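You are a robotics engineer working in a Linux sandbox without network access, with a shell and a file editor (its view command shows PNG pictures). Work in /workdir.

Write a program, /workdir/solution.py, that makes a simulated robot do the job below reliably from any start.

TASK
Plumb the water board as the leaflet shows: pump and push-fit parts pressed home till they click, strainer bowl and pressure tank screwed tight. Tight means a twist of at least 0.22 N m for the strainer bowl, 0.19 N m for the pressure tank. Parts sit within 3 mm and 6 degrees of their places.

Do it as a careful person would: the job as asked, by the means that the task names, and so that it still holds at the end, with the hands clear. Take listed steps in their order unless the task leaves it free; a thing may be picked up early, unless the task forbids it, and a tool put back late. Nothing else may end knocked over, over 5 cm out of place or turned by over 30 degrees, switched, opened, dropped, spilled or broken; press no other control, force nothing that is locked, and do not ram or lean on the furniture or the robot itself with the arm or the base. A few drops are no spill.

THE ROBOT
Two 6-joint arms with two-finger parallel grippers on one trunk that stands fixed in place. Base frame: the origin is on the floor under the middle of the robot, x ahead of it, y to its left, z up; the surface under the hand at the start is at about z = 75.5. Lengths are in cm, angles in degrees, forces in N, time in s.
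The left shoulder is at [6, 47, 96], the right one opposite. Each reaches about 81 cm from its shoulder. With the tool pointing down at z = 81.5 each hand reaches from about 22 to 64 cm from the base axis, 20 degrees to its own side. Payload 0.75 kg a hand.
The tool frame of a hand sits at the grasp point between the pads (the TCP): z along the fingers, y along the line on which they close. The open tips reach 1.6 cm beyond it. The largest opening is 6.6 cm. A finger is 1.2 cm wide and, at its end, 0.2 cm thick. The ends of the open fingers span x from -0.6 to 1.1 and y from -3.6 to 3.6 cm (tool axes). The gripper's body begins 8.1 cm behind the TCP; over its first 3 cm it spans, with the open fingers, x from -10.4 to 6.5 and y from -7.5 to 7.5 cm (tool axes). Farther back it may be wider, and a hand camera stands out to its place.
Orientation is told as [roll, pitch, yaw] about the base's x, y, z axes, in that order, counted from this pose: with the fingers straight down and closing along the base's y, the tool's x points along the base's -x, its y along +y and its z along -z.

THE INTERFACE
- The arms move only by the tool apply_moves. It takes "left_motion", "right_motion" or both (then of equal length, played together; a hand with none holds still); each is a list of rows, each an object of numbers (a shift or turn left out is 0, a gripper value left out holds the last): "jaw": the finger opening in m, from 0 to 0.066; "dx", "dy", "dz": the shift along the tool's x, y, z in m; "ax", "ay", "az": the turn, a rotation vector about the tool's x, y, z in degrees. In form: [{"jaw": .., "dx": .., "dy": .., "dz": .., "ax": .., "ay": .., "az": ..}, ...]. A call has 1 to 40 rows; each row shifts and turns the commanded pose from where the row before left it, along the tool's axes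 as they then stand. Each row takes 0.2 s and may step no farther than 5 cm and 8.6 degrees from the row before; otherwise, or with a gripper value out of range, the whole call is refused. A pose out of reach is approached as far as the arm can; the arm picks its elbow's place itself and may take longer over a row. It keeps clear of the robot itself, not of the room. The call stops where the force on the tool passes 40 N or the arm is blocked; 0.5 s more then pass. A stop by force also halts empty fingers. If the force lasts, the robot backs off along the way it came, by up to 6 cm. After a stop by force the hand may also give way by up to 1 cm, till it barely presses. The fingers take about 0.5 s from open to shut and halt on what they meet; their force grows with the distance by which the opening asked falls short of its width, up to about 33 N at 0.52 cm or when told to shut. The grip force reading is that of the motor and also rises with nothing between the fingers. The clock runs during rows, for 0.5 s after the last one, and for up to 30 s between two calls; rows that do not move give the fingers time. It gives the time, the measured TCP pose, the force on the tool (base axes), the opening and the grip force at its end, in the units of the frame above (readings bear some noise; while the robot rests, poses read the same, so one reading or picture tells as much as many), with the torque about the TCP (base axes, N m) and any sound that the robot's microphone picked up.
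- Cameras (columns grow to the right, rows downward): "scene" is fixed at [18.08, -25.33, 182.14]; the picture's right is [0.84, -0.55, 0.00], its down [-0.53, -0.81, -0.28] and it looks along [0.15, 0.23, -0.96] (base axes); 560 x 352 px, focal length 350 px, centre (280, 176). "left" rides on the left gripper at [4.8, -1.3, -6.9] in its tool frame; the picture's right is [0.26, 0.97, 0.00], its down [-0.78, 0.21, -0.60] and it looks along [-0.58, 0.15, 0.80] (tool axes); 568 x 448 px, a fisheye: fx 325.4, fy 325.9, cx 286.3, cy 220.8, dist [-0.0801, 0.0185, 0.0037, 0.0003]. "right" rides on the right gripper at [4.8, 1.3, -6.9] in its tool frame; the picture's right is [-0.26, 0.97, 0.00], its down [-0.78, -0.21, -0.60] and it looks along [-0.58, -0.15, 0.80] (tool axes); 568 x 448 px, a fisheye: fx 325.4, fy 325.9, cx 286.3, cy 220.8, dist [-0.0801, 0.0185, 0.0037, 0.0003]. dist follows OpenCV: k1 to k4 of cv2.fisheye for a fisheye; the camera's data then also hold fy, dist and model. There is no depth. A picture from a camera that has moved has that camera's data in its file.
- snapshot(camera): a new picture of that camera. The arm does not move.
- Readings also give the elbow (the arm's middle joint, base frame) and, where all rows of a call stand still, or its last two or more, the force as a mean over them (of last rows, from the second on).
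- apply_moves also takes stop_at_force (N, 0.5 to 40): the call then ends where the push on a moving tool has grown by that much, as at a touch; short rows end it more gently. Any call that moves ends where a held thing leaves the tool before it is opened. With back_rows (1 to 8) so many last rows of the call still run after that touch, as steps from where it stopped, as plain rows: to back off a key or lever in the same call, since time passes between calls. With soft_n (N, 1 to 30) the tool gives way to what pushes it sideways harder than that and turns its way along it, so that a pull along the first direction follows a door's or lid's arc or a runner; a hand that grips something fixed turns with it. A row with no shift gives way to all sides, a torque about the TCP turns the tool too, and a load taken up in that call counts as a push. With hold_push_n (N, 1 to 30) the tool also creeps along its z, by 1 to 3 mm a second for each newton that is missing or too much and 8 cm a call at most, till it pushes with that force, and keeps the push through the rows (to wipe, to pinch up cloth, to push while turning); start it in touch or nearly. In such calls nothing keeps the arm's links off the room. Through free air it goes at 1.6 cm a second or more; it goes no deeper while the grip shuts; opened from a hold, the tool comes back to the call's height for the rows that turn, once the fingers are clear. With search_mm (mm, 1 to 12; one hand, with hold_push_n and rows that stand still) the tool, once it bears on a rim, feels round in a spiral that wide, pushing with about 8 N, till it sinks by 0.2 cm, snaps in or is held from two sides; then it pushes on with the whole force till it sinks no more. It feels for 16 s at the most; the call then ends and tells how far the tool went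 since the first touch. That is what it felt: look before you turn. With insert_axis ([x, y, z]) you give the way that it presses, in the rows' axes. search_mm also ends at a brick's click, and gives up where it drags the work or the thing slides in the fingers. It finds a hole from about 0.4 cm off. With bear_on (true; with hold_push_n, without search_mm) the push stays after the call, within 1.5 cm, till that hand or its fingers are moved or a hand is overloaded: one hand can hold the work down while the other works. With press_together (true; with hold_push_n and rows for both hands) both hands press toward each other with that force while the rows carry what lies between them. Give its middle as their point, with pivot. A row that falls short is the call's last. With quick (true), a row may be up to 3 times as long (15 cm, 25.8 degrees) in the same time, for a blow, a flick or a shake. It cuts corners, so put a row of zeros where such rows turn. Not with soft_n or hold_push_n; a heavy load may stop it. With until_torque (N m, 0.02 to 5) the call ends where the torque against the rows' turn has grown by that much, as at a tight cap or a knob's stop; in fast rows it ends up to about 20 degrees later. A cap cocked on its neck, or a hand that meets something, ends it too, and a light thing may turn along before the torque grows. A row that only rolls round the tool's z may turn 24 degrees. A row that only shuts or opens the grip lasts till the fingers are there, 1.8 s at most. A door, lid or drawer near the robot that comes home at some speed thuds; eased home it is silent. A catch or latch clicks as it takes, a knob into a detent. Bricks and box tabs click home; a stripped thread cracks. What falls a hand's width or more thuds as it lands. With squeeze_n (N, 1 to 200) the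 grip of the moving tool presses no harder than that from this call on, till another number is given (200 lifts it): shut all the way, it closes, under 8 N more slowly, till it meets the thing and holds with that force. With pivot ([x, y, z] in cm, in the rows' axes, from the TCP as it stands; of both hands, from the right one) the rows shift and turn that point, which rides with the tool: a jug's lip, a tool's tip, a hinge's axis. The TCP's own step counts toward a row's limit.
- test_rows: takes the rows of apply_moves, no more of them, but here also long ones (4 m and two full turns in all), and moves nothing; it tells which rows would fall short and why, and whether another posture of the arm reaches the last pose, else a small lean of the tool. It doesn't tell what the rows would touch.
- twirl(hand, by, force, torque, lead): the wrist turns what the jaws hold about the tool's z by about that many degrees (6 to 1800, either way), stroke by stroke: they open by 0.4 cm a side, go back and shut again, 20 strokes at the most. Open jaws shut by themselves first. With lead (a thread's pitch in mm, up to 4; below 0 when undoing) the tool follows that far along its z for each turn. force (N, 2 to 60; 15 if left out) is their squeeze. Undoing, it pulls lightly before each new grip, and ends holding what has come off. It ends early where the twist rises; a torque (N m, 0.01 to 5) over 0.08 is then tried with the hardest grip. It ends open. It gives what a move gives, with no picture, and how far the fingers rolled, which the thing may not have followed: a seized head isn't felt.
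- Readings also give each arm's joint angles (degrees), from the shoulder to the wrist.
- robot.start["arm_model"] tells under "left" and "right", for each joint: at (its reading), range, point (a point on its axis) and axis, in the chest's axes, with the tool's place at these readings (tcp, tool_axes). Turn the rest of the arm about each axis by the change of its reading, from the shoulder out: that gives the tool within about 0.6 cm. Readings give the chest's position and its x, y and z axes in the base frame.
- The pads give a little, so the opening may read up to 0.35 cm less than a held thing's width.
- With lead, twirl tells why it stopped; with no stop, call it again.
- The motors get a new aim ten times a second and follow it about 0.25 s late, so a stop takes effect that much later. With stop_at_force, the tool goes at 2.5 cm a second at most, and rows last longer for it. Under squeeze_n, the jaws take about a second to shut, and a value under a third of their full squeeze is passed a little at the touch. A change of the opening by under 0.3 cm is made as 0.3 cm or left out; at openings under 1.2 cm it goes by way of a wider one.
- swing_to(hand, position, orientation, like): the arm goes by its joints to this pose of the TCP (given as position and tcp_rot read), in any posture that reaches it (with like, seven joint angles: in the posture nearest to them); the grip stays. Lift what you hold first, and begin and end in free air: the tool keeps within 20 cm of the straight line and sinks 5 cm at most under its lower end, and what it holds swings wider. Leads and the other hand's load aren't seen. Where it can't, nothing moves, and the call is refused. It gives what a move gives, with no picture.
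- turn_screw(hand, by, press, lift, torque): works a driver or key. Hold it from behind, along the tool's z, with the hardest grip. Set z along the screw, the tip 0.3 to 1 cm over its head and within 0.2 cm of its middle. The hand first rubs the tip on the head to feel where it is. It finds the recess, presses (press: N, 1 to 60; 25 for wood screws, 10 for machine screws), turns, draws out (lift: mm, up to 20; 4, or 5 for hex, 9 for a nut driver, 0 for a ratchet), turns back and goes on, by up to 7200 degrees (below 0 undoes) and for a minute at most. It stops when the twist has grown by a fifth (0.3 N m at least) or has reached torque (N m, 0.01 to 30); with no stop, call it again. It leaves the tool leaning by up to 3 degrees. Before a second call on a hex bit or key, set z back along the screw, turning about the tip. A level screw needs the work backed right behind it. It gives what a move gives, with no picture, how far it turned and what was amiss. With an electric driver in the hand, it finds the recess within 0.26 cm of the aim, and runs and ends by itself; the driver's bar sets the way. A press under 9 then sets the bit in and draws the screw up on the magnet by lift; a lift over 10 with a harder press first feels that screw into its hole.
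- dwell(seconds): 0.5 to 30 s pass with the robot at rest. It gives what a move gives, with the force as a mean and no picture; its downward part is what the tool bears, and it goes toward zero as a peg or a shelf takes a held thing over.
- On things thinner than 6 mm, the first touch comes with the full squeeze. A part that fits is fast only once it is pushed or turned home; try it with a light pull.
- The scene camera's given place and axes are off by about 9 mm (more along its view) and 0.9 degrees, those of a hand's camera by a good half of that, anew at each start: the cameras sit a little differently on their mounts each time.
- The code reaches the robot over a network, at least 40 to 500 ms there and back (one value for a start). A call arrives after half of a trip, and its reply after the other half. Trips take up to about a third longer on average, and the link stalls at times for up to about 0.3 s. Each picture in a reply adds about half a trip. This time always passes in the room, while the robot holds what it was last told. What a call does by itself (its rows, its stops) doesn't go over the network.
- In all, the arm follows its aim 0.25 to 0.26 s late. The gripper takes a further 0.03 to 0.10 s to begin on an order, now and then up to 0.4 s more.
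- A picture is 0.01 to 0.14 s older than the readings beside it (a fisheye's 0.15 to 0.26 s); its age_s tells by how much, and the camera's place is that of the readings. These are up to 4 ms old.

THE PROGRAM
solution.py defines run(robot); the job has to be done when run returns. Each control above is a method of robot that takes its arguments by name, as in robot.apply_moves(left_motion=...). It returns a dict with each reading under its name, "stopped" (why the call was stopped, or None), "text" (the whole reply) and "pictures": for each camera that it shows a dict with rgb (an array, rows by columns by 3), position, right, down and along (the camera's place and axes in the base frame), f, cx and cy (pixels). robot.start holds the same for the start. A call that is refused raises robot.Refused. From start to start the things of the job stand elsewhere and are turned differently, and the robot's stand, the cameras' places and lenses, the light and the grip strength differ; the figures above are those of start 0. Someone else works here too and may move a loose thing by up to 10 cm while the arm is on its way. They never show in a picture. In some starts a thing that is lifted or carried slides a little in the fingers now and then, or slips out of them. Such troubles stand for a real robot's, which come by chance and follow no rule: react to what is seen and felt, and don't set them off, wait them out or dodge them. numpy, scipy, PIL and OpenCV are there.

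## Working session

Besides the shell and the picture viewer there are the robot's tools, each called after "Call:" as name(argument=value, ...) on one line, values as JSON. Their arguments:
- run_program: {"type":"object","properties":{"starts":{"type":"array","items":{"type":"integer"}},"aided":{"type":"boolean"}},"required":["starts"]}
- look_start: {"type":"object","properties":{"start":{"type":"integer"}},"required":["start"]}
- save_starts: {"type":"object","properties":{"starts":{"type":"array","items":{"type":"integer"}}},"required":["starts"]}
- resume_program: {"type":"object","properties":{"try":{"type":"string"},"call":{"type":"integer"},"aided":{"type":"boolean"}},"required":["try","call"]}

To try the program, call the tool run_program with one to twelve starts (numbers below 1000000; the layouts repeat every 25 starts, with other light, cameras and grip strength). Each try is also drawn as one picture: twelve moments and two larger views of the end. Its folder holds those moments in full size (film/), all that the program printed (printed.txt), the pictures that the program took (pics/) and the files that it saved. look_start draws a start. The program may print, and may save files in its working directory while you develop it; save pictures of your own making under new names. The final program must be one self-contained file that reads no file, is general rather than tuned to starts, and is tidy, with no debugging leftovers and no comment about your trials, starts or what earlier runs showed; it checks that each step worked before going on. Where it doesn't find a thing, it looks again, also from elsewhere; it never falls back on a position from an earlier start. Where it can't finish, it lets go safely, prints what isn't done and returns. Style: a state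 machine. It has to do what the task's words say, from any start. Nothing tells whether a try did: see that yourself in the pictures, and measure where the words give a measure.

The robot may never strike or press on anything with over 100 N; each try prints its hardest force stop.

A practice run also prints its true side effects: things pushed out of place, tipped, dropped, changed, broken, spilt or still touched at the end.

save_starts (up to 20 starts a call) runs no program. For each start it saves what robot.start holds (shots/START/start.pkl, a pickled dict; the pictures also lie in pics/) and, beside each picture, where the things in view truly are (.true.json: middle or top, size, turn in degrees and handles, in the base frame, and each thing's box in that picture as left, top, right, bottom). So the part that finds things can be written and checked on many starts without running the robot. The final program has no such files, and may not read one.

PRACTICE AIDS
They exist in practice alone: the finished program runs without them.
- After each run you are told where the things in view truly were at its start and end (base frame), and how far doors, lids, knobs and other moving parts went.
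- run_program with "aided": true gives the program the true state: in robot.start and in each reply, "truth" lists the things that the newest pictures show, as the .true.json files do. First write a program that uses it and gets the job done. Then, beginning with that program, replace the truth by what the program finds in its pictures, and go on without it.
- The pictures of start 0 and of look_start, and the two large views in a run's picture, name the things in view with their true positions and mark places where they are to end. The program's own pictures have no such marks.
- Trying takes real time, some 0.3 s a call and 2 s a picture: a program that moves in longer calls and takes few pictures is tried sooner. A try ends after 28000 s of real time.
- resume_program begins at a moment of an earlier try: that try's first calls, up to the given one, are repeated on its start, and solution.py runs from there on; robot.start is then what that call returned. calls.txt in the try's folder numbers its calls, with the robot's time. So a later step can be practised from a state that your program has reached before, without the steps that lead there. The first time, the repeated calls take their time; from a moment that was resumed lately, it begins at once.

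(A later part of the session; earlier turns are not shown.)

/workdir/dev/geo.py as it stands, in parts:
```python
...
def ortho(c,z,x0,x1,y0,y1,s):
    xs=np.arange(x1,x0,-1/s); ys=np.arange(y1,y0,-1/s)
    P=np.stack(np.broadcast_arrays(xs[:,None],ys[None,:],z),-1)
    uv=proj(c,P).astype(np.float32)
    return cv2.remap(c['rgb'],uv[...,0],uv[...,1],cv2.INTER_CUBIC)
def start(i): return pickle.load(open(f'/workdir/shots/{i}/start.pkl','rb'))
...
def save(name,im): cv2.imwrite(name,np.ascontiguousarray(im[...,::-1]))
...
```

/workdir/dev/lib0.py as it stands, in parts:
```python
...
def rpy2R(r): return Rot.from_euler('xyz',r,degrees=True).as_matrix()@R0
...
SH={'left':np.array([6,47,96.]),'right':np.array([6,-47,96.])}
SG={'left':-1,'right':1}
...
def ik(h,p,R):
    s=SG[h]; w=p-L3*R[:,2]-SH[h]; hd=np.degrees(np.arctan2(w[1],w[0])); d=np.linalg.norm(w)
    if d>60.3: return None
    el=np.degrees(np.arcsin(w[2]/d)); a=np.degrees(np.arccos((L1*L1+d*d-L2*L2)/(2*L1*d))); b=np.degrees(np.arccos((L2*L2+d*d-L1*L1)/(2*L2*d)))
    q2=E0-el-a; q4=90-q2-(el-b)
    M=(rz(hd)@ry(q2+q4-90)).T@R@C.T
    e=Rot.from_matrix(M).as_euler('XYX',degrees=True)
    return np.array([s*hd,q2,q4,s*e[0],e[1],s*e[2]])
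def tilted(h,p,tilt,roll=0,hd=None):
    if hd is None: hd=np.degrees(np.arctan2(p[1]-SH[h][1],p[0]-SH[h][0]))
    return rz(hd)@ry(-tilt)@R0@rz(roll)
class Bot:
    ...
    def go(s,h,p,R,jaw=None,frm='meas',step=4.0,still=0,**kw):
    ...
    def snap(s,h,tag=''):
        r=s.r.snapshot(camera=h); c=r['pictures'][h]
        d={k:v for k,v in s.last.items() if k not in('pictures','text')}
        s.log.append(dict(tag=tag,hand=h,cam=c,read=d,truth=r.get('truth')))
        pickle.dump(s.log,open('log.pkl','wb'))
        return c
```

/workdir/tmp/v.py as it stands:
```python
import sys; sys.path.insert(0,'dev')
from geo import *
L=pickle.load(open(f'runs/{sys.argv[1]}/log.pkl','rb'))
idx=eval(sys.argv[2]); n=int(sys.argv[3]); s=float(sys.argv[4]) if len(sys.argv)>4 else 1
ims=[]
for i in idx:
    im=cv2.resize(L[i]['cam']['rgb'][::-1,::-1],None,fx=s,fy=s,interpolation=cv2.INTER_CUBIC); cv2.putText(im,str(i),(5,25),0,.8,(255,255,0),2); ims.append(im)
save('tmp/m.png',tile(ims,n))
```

View /workdir/tmp/m.png

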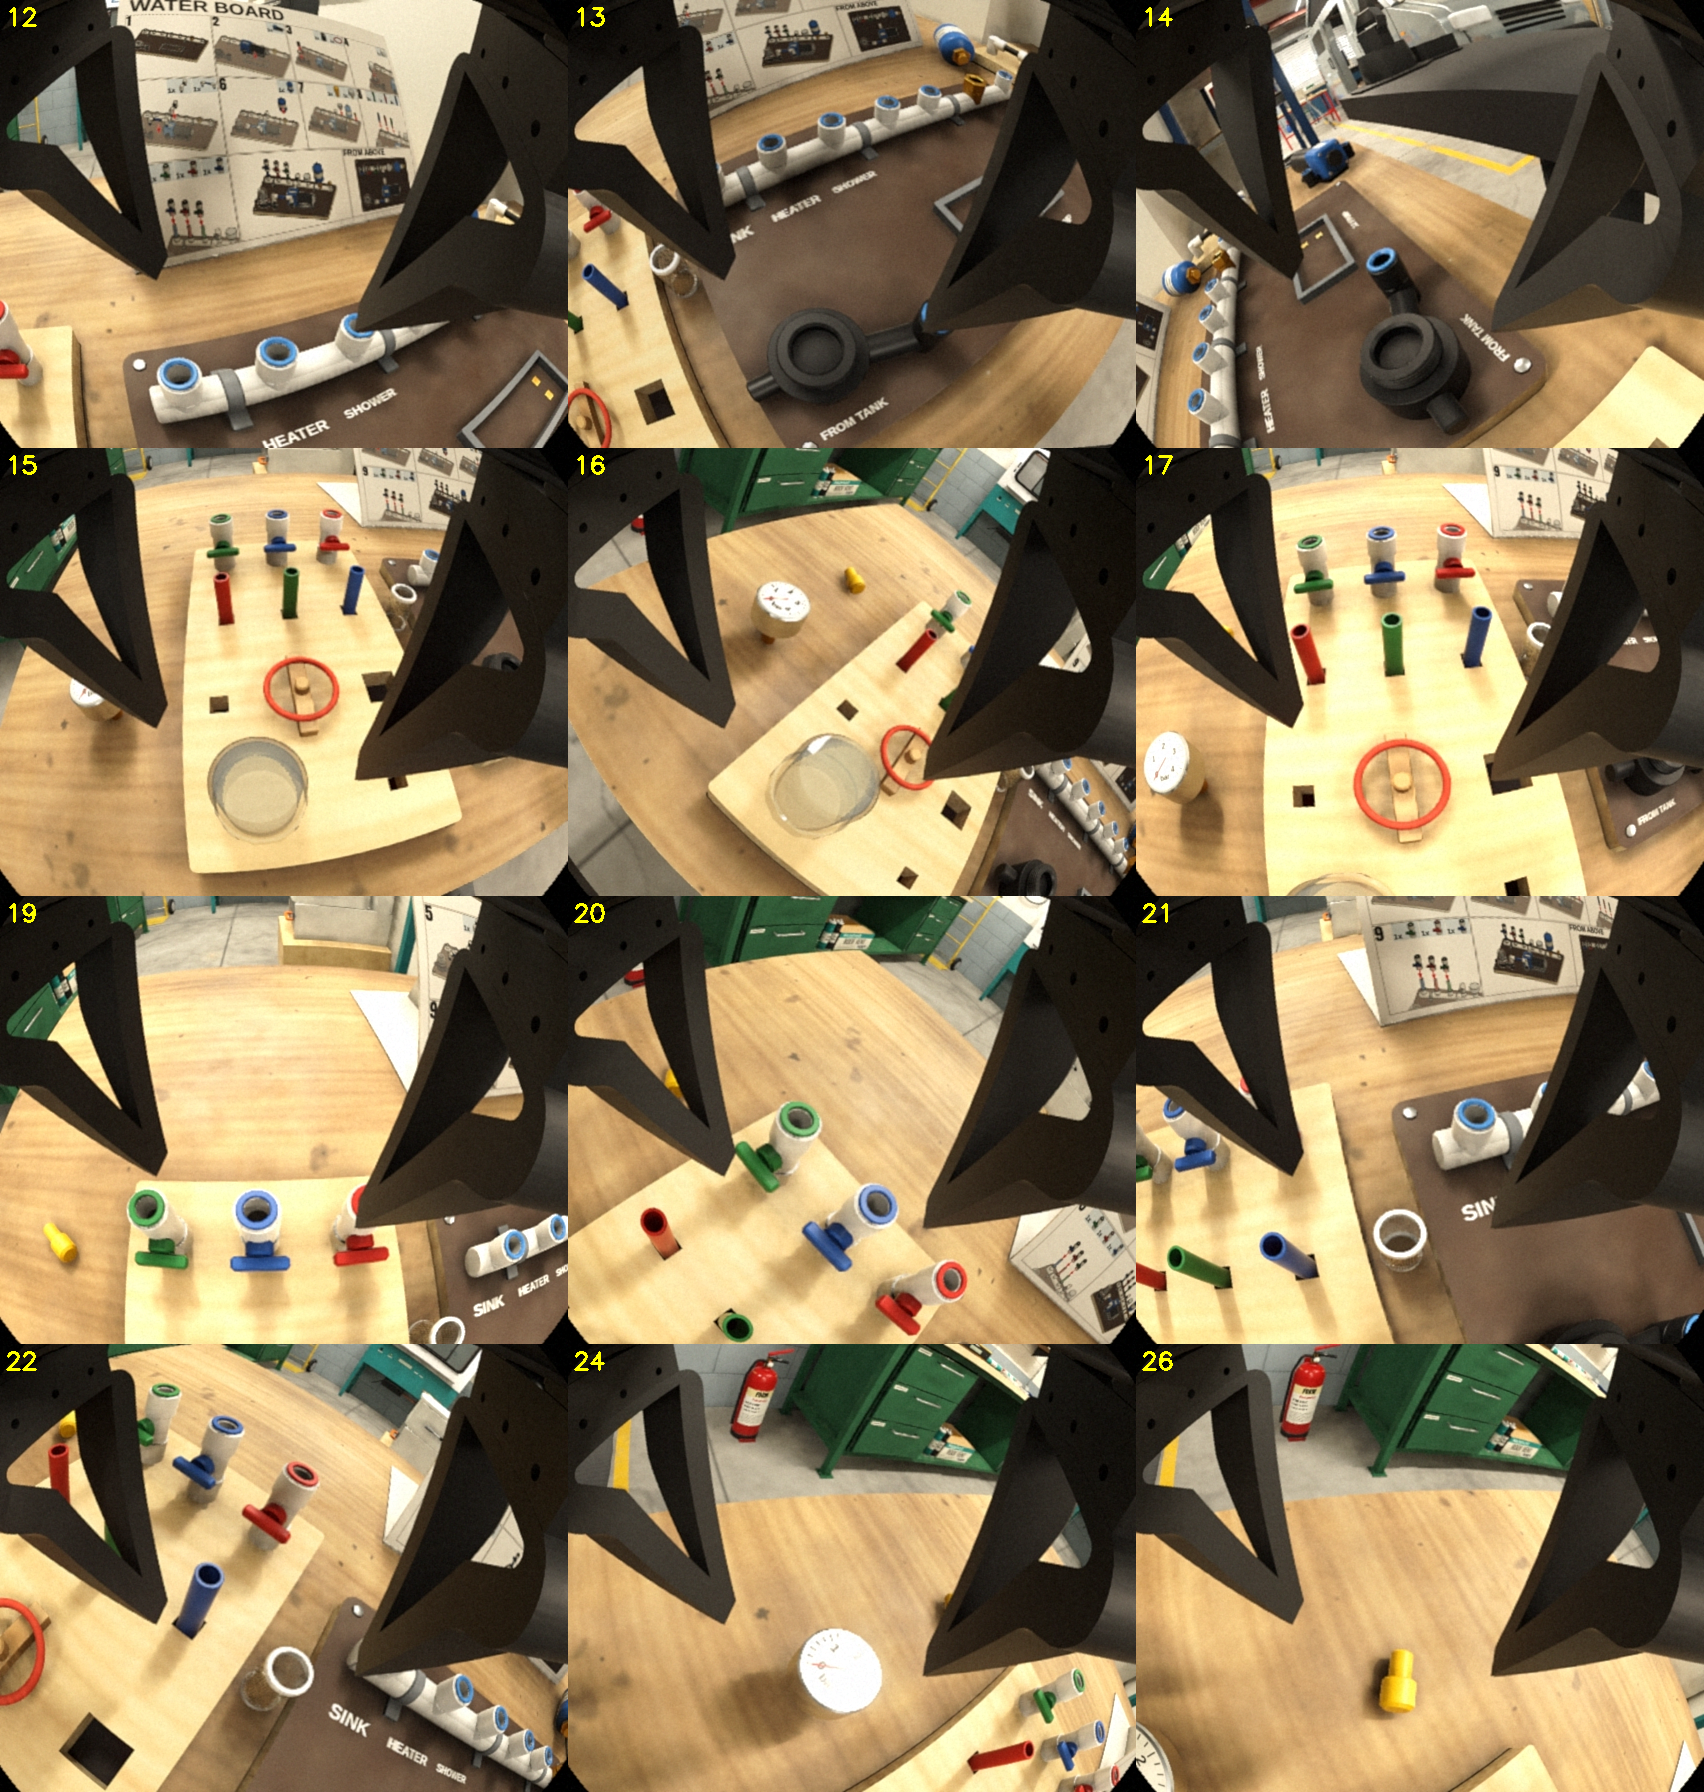

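```bash
cd /workdir; python3 - <<'E'
import sys; sys.path.insert(0,'dev')
from geo import *
c=start(4)['pictures']['scene']; S=30
def grid(im,x1,y1):
    im=im.copy()
    for x in range(int(x1),0,-1):
        if x%2==0: cv2.putText(im,str(x),(0,int((x1-x)*S)+4),0,.45,(0,255,0),1); cv2.line(im,(22,int((x1-x)*S)),(30,int((x1-x)*S)),(0,255,0))
    for y in range(int(y1),-40,-1):
        if y%2==0: cv2.putText(im,str(y),(int((y1-y)*S)-8,12),0,.45,(0,255,0),1); cv2.line(im,(int((y1-y)*S),14),(int((y1-y)*S),22),(0,255,0))
    return im
a=grid(ortho(c,75.5,32,62,-22,24,S),62,24); b=grid(ortho(c,80,50,60,-22,24,S),60,24)
save('tmp/m.png',np.vstack([a,b]))
E
```

```text
(no output)
```

View /workdir/tmp/m.png

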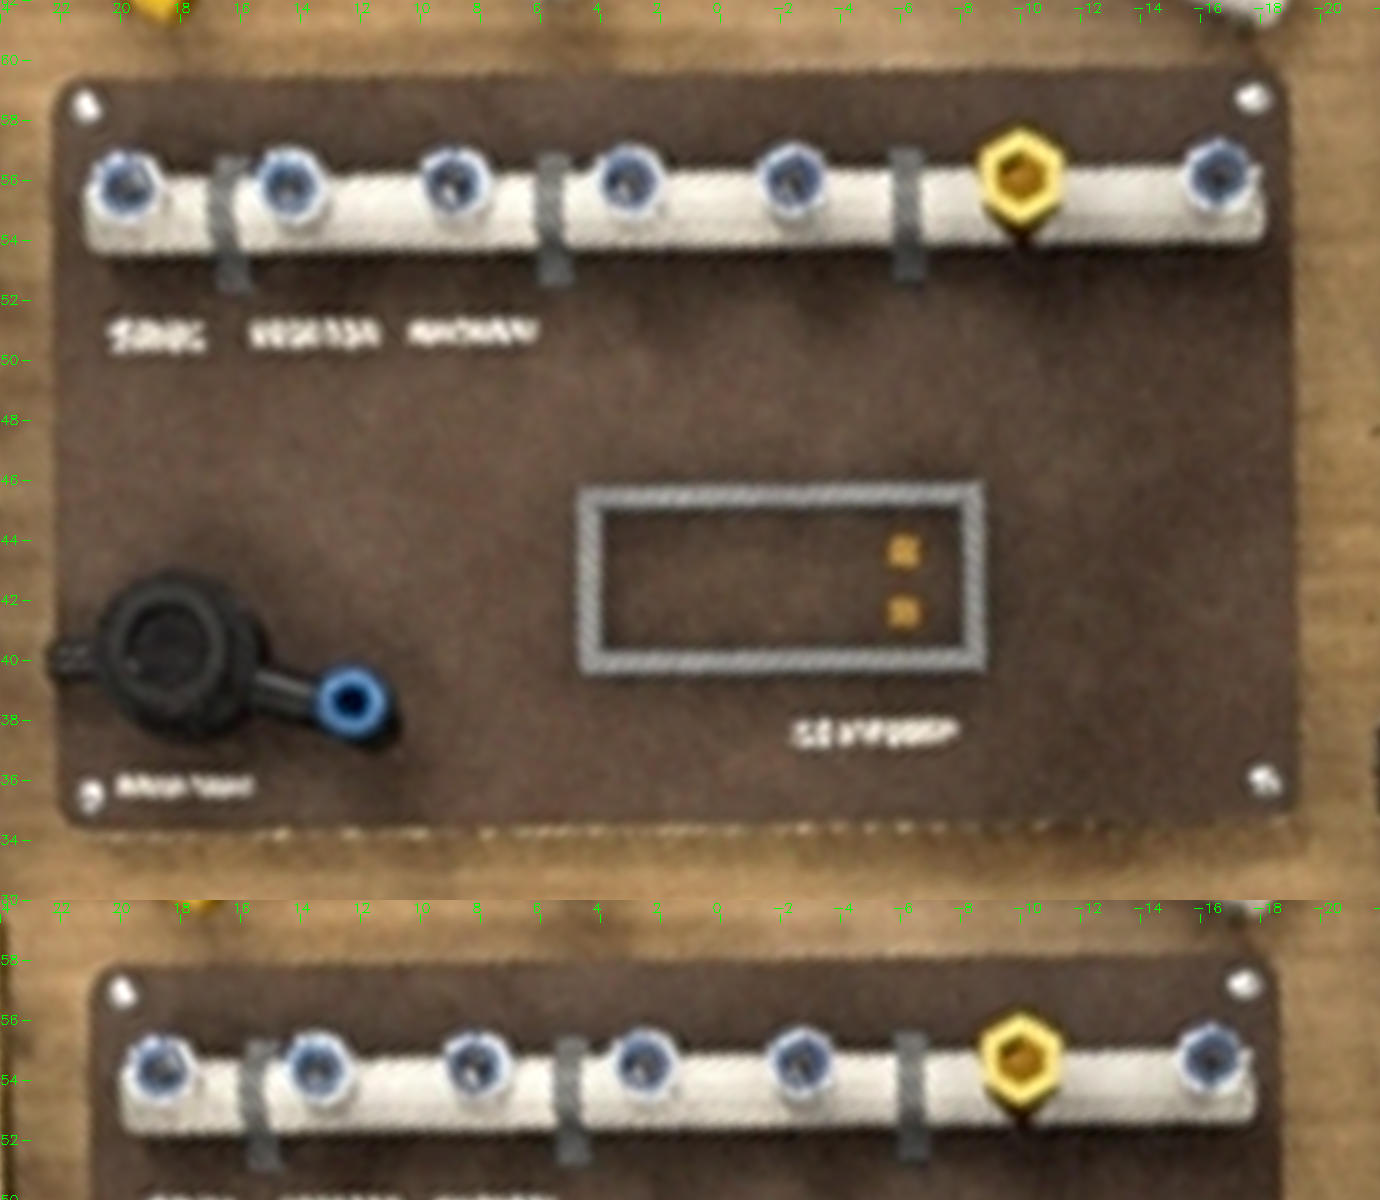

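```bash
cd /workdir; cat >> dev/lib0.py <<'E'
class Rec:
    def __init__(s,robot):
        s._r=robot; s.start=robot.start; s.Refused=robot.Refused; s.f=open('calls.pkl','wb'); pickle.dump(('start',{},robot.start),s.f)
    def __getattr__(s,n):
        def f(**kw):
            r=getattr(s._r,n)(**kw); pickle.dump((n,kw,r),s.f); s.f.flush(); return r
        return f
E
cat > solution.py <<'E'
import sys; sys.path.insert(0,'/workdir/dev')
from lib0 import *
import lib0
lib0.print=lambda *a:print(*a,file=open('out.txt','a'))
def run(robot):
    robot=Rec(robot); b=Bot(robot); rng=np.random.default_rng(int(robot.start['left_position'][0]*100))
    def g(h,p,t,roll=0,hd=None,**k):
        p=np.array(p,float); R=tilted(h,p,t,roll,hd); assert ik(h,p,R) is not None; b.go(h,p,R,frm='cmd',**k)
    g('right',[50,-35,95],0); g('left',[55,45,90],0)
    for j in (6.6,4.5,2.5,1.2,0):
        rows=[{'jaw':j/100}]+[{}]*3
        b.last=robot.apply_moves(left_motion=rows,right_motion=rows); b.snap('left','jaw'); b.snap('right','jaw')
    rows=[{'jaw':.066}]; b.last=robot.apply_moves(left_motion=rows,right_motion=rows)
    g('left',[35,30,98],45,0,-80); g('right',[35,-12,92],0,0,0)
    g('left',[35,6,100],55,0,-80)
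    for hd in (0,45,90,135,180):
        g('right',[35,-12,92],0,0,hd,still=2); b.snap('left','side')
    g('right',[35,-12,92],0,0,90,still=2,jaw=0); b.snap('left','side')
    g('left',[35,30,98],45,0,-80)
    g('right',[35,-30,98],20,0,jaw=6.6)
    P={}
    for k in range(36):
        rows={}
        for h in SH:
            p0,R0_=b.cmd[h]
            while True:
                if k%6==0:
                    p=np.array([rng.uniform(30,62),SG[h]*-rng.uniform(22,35),rng.uniform(95,99)]); R=tilted(h,p,rng.uniform(0,50),rng.uniform(-40,40))
                else:
                    s=[0,.15,.3,.6,1.2,.3][k%6]
                    p=p0+rng.normal(size=3)*s; R=Rot.from_rotvec(rng.normal(size=3)*s*1.5,degrees=True).as_matrix()@R0_
                if ik(h,p,R) is not None: break
            rows[h]=b.rows(p0,R0_,p,R); b.cmd[h]=(p,R)
        n=max(len(r) for r in rows.values())
        b.last=robot.apply_moves(**{h+'_motion':r+[{}]*(n-len(r)) for h,r in rows.items()})
        if k%4==0: b.last=robot.dwell(seconds=.5)
E
```

```text
(no output)
```

Call:
run_program(starts=[0,9])

```text
start 0: the program ran to its end; ended at 85 s after 80 calls; force stops 0; side effects: none; picture: runs/007_start0/film.png
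truly, at the start (base frame, cm): sealing ring middle [38.0, 33.0, 77.2], turned -90.0 degrees; strainer screen middle [46.2, 22.2, 76.0], turned -139.0 degrees; water pump middle [32.1, -33.2, 77.2], turned -70.0 degrees; strainer bowl middle [31.0, 36.5, 78.6], turned -90.0 degrees; long link pipe middle [49.1, -37.1, 77.0], turned -83.0 degrees; short link pipe middle [57.7, -31.5, 77.0], turned -83.0 degrees; pressure tank middle [64.8, -24.3, 76.8], turned -35.0 degrees; pressure gauge middle [39.3, 47.3, 76.4], turned -74.0 degrees; blanking stop middle [53.1, 48.1, 74.9], turned 56.0 degrees; riser pipe middle [46.0, 27.3, 77.5], turned -90.0 degrees; riser pipe middle [46.0, 37.7, 77.5], turned -90.0 degrees; riser pipe middle [46.0, 32.5, 77.5], turned -90.0 degrees; blue-handled stop valve middle [53.3, 32.5, 79.0], turned -90.0 degrees; red-handled stop valve middle [53.3, 27.3, 79.0], turned -90.0 degrees; green-handled stop valve middle [53.3, 37.7, 79.0], turned -90.0 degrees; parts board middle [42.5, 32.5, 75.9], turned -90.0 degrees
truly, at the end (base frame, cm): sealing ring middle [38.0, 33.0, 77.2], turned -90.0 degrees; strainer screen middle [46.2, 22.2, 76.0], turned -139.0 degrees; water pump middle [32.1, -33.2, 77.2], turned -70.0 degrees; strainer bowl middle [31.0, 36.5, 78.6], turned -90.0 degrees; long link pipe middle [49.1, -37.1, 77.0], turned -83.0 degrees; short link pipe middle [57.7, -31.5, 77.0], turned -83.0 degrees; pressure tank middle [64.8, -24.3, 76.8], turned -35.0 degrees; pressure gauge middle [39.3, 47.3, 76.4], turned -74.0 degrees; riser pipe middle [46.0, 27.3, 77.5], turned -90.0 degrees; riser pipe middle [46.0, 32.5, 77.5], turned -90.0 degrees; blue-handled stop valve middle [53.3, 32.5, 79.0], turned -90.0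 degrees; red-handled stop valve middle [53.3, 27.3, 79.0], turned -90.0 degrees; green-handled stop valve middle [53.3, 37.7, 79.0], turned -90.0 degrees; parts board middle [55.0, -36.4, 75.1], turned -83.0 degrees; parts board middle [42.5, 32.5, 75.9], turned -90.0 degrees; leaflet middle [77.4, -1.0, 87.3], turned -83.0 degrees

start 9: the program ran to its end; ended at 86 s after 80 calls; force stops 0; side effects: none; picture: runs/007_start9/film.png
truly, at the start (base frame, cm): sealing ring middle [43.0, 33.0, 77.2], turned -90.0 degrees; strainer screen middle [30.8, 14.9, 76.0], turned 67.0 degrees; water pump middle [34.3, -36.2, 77.2], turned -79.0 degrees; strainer bowl middle [36.0, 36.5, 78.6], turned -90.0 degrees; long link pipe middle [65.8, -18.8, 75.0], turned -117.0 degrees; short link pipe middle [53.4, -22.3, 76.6], turned -103.0 degrees; pressure tank middle [74.7, -30.7, 76.8], turned -146.0 degrees; pressure gauge middle [44.7, 21.4, 76.4], turned -17.0 degrees; blanking stop middle [45.6, 44.4, 74.9], turned -124.0 degrees; riser pipe middle [51.0, 27.3, 77.5], turned -90.0 degrees; riser pipe middle [51.0, 37.7, 77.5], turned -90.0 degrees; riser pipe middle [51.0, 32.5, 77.5], turned -90.0 degrees; blue-handled stop valve middle [58.3, 32.5, 79.0], turned -90.0 degrees; red-handled stop valve middle [58.3, 27.3, 79.0], turned -90.0 degrees; green-handled stop valve middle [58.3, 37.7, 79.0], turned -90.0 degrees; parts board middle [47.5, 32.5, 75.9], turned -90.0 degrees
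truly, at the end (base frame, cm): sealing ring middle [43.0, 33.0, 77.2], turned -90.0 degrees; strainer screen middle [30.8, 14.9, 76.0], turned 67.0 degrees; water pump middle [34.3, -36.2, 77.2], turned -79.0 degrees; strainer bowl middle [36.0, 36.5, 78.6], turned -90.0 degrees; long link pipe middle [65.8, -18.8, 75.0], turned -117.0 degrees; short link pipe middle [53.4, -22.3, 76.6], turned -103.0 degrees; pressure tank middle [74.7, -30.7, 76.8], turned -146.0 degrees; pressure gauge middle [44.7, 21.4, 76.4], turned -17.0 degrees; blanking stop middle [45.6, 44.4, 74.9], turned -124.0 degrees; riser pipe middle [51.0, 27.3, 77.5], turned -90.0 degrees; riser pipe middle [51.0, 37.7, 77.5], turned -90.0 degrees; riser pipe middle [51.0, 32.5, 77.5], turned -90.0 degrees; blue-handled stop valve middle [58.3, 32.5, 79.0], turned -90.0 degrees; red-handled stop valve middle [58.3, 27.3, 79.0], turned -90.0 degrees; green-handled stop valve middle [58.3, 37.7, 79.0], turned -90.0 degrees; parts board middle [47.5, 32.5, 75.9], turned -90.0 degrees
```

```bash
cd /workdir; python3 tmp/v.py 007_start9 "[0,1,4,5,8,9,10,11,12,13,14,15]" 3; cat >> dev/geo.py <<'E'
def calls(run):
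    out=[]; f=open(f'/workdir/runs/{run}/calls.pkl','rb')
    try:
        while True: out.append(pickle.load(f))
    except Exception: return out
E
cat > tmp/fr.py <<'E'
import sys; sys.path.insert(0,'dev')
from geo import *; from lib0 import *
np.set_printoptions(precision=2,suppress=True,linewidth=200)
def jac(h,q):
    J=np.zeros((6,6));p,R=fk(h,q)
    for i in range(6):
        d=np.array(q,float);d[i]+=.01;p2,R2=fk(h,d);J[:3,i]=(p2-p)/100/np.radians(.01);J[3:,i]=Rot.from_matrix(R2@R.T).as_rotvec()/np.radians(.01)
    return J
for run in sys.argv[1:]:
  C_=calls(run)
  for h in ['right']:
    s=C_[0][2]; p,R=np.array(s[h+'_position']),rpy2R(s[h+'_tcp_rot']); qp=ik(h,p,R); D=[]
    for k,(n,kw,r) in enumerate(C_[1:]):
        if n=='snapshot': continue
        for row in kw.get(h+'_motion',[]):
            p=p+R@[row.get(a,0)*100 for a in('dx','dy','dz')]; R=R@Rot.from_rotvec([row.get(a,0) for a in('ax','ay','az')],degrees=True).as_matrix()
        qc=ik(h,p,R); qm=np.array(r[h+'_joint angles'])[[0,1,3,4,5,6]]
        tau=jac(h,qm).T@np.r_[r[h+'_contact_force'],r[h+'_ft_torque']]
        if k>45: print(k,n[:5],'dq',qc-qp,'lag',qc-qm,'tau',tau)
        D.append(np.r_[qc-qm,tau]); qp=qc
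    D=np.array(D)
    for j in range(6): print(j,np.polyfit(D[:,j],D[:,6+j],1),np.corrcoef(D[:,j],D[:,6+j])[0,1])
E
python3 tmp/fr.py 007_start9
```

```text
46 dwell dq [0. 0. 0. 0. 0. 0.] lag [ 0.07  0.64 -0.48 -0.86  0.08  0.28] tau [ 0.38 -0.01  0.78  0.1   0.73 -0.01]
47 apply dq [-0.74 -1.74  3.26  3.34 -2.58 -1.85] lag [ 0.02 -0.7   0.17 -0.82 -0.1   0.73] tau [ 0.59  0.08 -3.63  0.24 -1.98 -0.05]
48 apply dq [ 4.41 -0.63 -0.54 -6.74  3.02  7.43] lag [ 0.73 -0.63 -0.37 -1.56  0.72  1.27] tau [-0.28  1.25 -1.09 -0.08 -1.38  0.01]
49 apply dq [ 1.06 -0.42  0.36 -1.35 -0.69  1.85] lag [ 0.49 -0.76 -0.01 -1.1  -0.17  1.11] tau [-0.32  1.06 -0.91 -0.1  -0.82  0.01]
50 apply dq [  1.8   -1.13   0.59   3.7   -2.52 -50.02] lag [ 0.49 -0.59 -0.12 -1.1   0.11  0.9 ] tau [ 0.   -0.07 -3.26 -0.02 -1.7  -0.02]
51 dwell dq [0. 0. 0. 0. 0. 0.] lag [ 0.49 -0.49 -0.12 -1.1   0.11  0.9 ] tau [-0.04  0.29 -2.99 -0.09 -1.69 -0.05]
52 apply dq [ 0.57  0.17 -0.12 -1.14  0.36  1.16] lag [ 0.56 -0.32 -0.24 -1.14  0.27  0.96] tau [-0.89  1.29 -0.11 -0.3  -0.78  0.01]
53 apply dq [ 1.04 -0.16 -0.2  -0.73  0.76  0.91] lag [ 0.5  -0.37 -0.45 -0.78  0.43  0.77] tau [-0.55  1.09 -1.22 -0.15 -1.38  0.02]
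54 apply dq [ 0.8   1.42 -2.98 -1.24  2.1  -0.27] lag [ 0.5   1.05 -1.02 -0.91  0.53  0.6 ] tau [-0.74  1.26  4.15 -0.09  1.89  0.08]
55 apply dq [ 2.35 -4.25  1.54 -2.21  6.04  0.47] lag [ 0.66 -0.5   0.12 -0.92  0.77  0.77] tau [-0.47 -0.13 -3.46 -0.23 -2.37  0.04]
56 dwell dq [0. 0. 0. 0. 0. 0.] lag [ 0.46 -0.3  -0.18 -0.72  0.67  0.67] tau [-0.57 -0.18 -3.76 -0.28 -2.56  0.04]
57 apply dq [ 0.26  0.74 -0.68 -0.09  0.33  0.19] lag [ 0.41  0.43 -0.77 -0.61  0.4   0.55] tau [-0.48  1.85  3.6  -0.06  1.23 -0.02]
58 apply dq [-27.99  35.04 -45.9    5.41  13.41   9.08] lag [ 0.32  0.68 -0.96 -1.2   0.32  1.03] tau [ 0.41  1.86  5.07  0.02  3.21 -0.02]
59 apply dq [ 0.13 -0.22  0.27 -0.36 -0.25  0.36] lag [ 0.45  0.16 -0.29 -1.36 -0.03  1.09] tau [-0.05  2.04  4.09 -0.01  2.39 -0.02]
60 apply dq [-0.15 -0.86  1.19  1.15 -0.33  0.28] lag [ 0.3  -0.7   0.2  -0.8  -0.16  0.67] tau [ 0.46 -1.79 -3.96  0.07 -2.26 -0.08]
61 dwell dq [0. 0. 0. 0. 0. 0.] lag [ 0.3  -0.7   0.2  -0.8  -0.16  0.67] tau [ 0.31 -1.65 -3.62  0.02 -2.05 -0.06]
62 apply dq [-0.47 -0.49  3.69  1.54 -3.37 -0.73] lag [ 0.23 -1.2   0.2  -0.77 -0.23  0.14] tau [ 0.37 -1.25 -4.65  0.19 -2.96  0.02]
63 apply dq [-0.35  1.17 -0.81  0.23  0.87 -3.19] lag [ 0.19 -0.03 -0.61 -0.83  0.14  0.25] tau [ 0.13  1.47  4.1  -0.11  2.41  0.01]
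64 apply dq [-0.06 -0.01 -0.06 -0.32  0.46 -0.35] lag [ 0.33 -0.04 -0.47 -1.26  0.1   0.5 ] tau [ 0.    1.46  3.48 -0.05  1.94  0.03]
65 apply dq [ 9.8  -2.14 -0.47 -2.24 -0.06 34.27] lag [ 0.53 -1.48 -0.54 -1.1   0.03  0.67] tau [-0.48  3.15  1.95 -0.13  0.05  0.01]
66 dwell dq [0. 0. 0. 0. 0. 0.] lag [ 0.53 -1.38 -0.54 -1.1   0.03  0.67] tau [-0.57  2.97  1.69 -0.22 -0.09 -0.03]
67 apply dq [-0.35 -0.07 -0.09  0.73  0.19 -0.41] lag [ 0.28 -1.46 -0.52 -0.87  0.22  0.36] tau [ 0.68  2.5   0.48  0.18 -0.85 -0.  ]
68 apply dq [ 0.19 -0.26  0.43 -0.31  0.96  0.17] lag [ 0.47 -1.42 -0.29 -1.18  0.68  0.53] tau [-0.62 -0.79 -5.07 -0.15 -3.92 -0.  ]
69 apply dq [ 1.31 -0.73  1.87 -0.58 -1.21  2.38] lag [ 0.58 -1.45 -0.02 -1.25 -0.03  0.91] tau [-0.2  -0.52 -4.98  0.   -3.51 -0.  ]
70 apply dq [-2.13  2.84 -3.01  1.6   0.8  -3.62] lag [ 0.15  0.8  -0.93 -0.65  0.27  0.08] tau [ 0.22  1.82  5.15 -0.07  3.13 -0.02]
71 dwell dq [0. 0. 0. 0. 0. 0.] lag [ 0.25  0.6  -0.63 -0.75  0.17  0.18] tau [ 0.5   2.02  5.21  0.04  3.13 -0.01]
72 apply dq [-0.45 -0.08  0.12  0.39 -0.07 -0.67] lag [ 0.1   0.52 -0.51 -0.76  0.1   0.51] tau [ 0.86  2.    4.98  0.12  2.91 -0.01]
73 apply dq [  8.57 -38.4   47.33  -1.84   4.79  22.65] lag [ 0.87 -0.38 -0.09 -0.9   0.79  1.07] tau [-0.31 -0.12 -3.44 -0.19 -2.51 -0.01]
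74 apply dq [ 0.43  0.35 -0.43 -0.01  0.02  0.67] lag [ 0.8  -0.03 -0.52 -0.91  0.31  1.44] tau [-0.37  1.32  1.63 -0.34 -0.12 -0.08]
75 apply dq [-0.05 -0.54  0.2  -0.91  0.46  0.01] lag [ 0.75 -0.27 -0.32 -0.93  0.68  1.05] tau [ 0.    0.18 -2.78  0.07 -2.22 -0.01]
76 dwell dq [0. 0. 0. 0. 0. 0.] lag [ 0.65 -0.17 -0.32 -0.93  0.68  1.05] tau [-0.47  0.19 -2.6  -0.24 -2.13  0.01]
77 apply dq [-0.35  1.27 -0.54 -1.43 -0.65 -1.74] lag [ 0.39  1.1  -0.85 -0.95  0.13  0.51] tau [0.11 0.93 3.77 0.29 2.23 0.06]
78 apply dq [ 6.59 -0.04  0.6  -4.09  1.5   8.65] lag [ 1.08  0.96 -0.15 -1.14  0.63  1.06] tau [-0.3  -0.45 -0.57 -0.16 -0.42  0.01]
79 apply dq [-0.82 -0.73  0.37 -0.41 -0.06 -0.97] lag [ 0.45  0.23  0.02 -0.94  0.47  0.79] tau [ 0.49 -0.65 -3.1   0.23 -1.88  0.03]
0 [-0.81  0.3 ] -0.4622969871358208
1 [-0.15  0.51] -0.0897276244046947
2 [-6.24 -2.13] -0.7978798623130774
3 [-0.07 -0.08] -0.21595177204978583
4 [-1.04  0.3 ] -0.17160043707220368
5 [-0.02  0.02] -0.258512608847728
```

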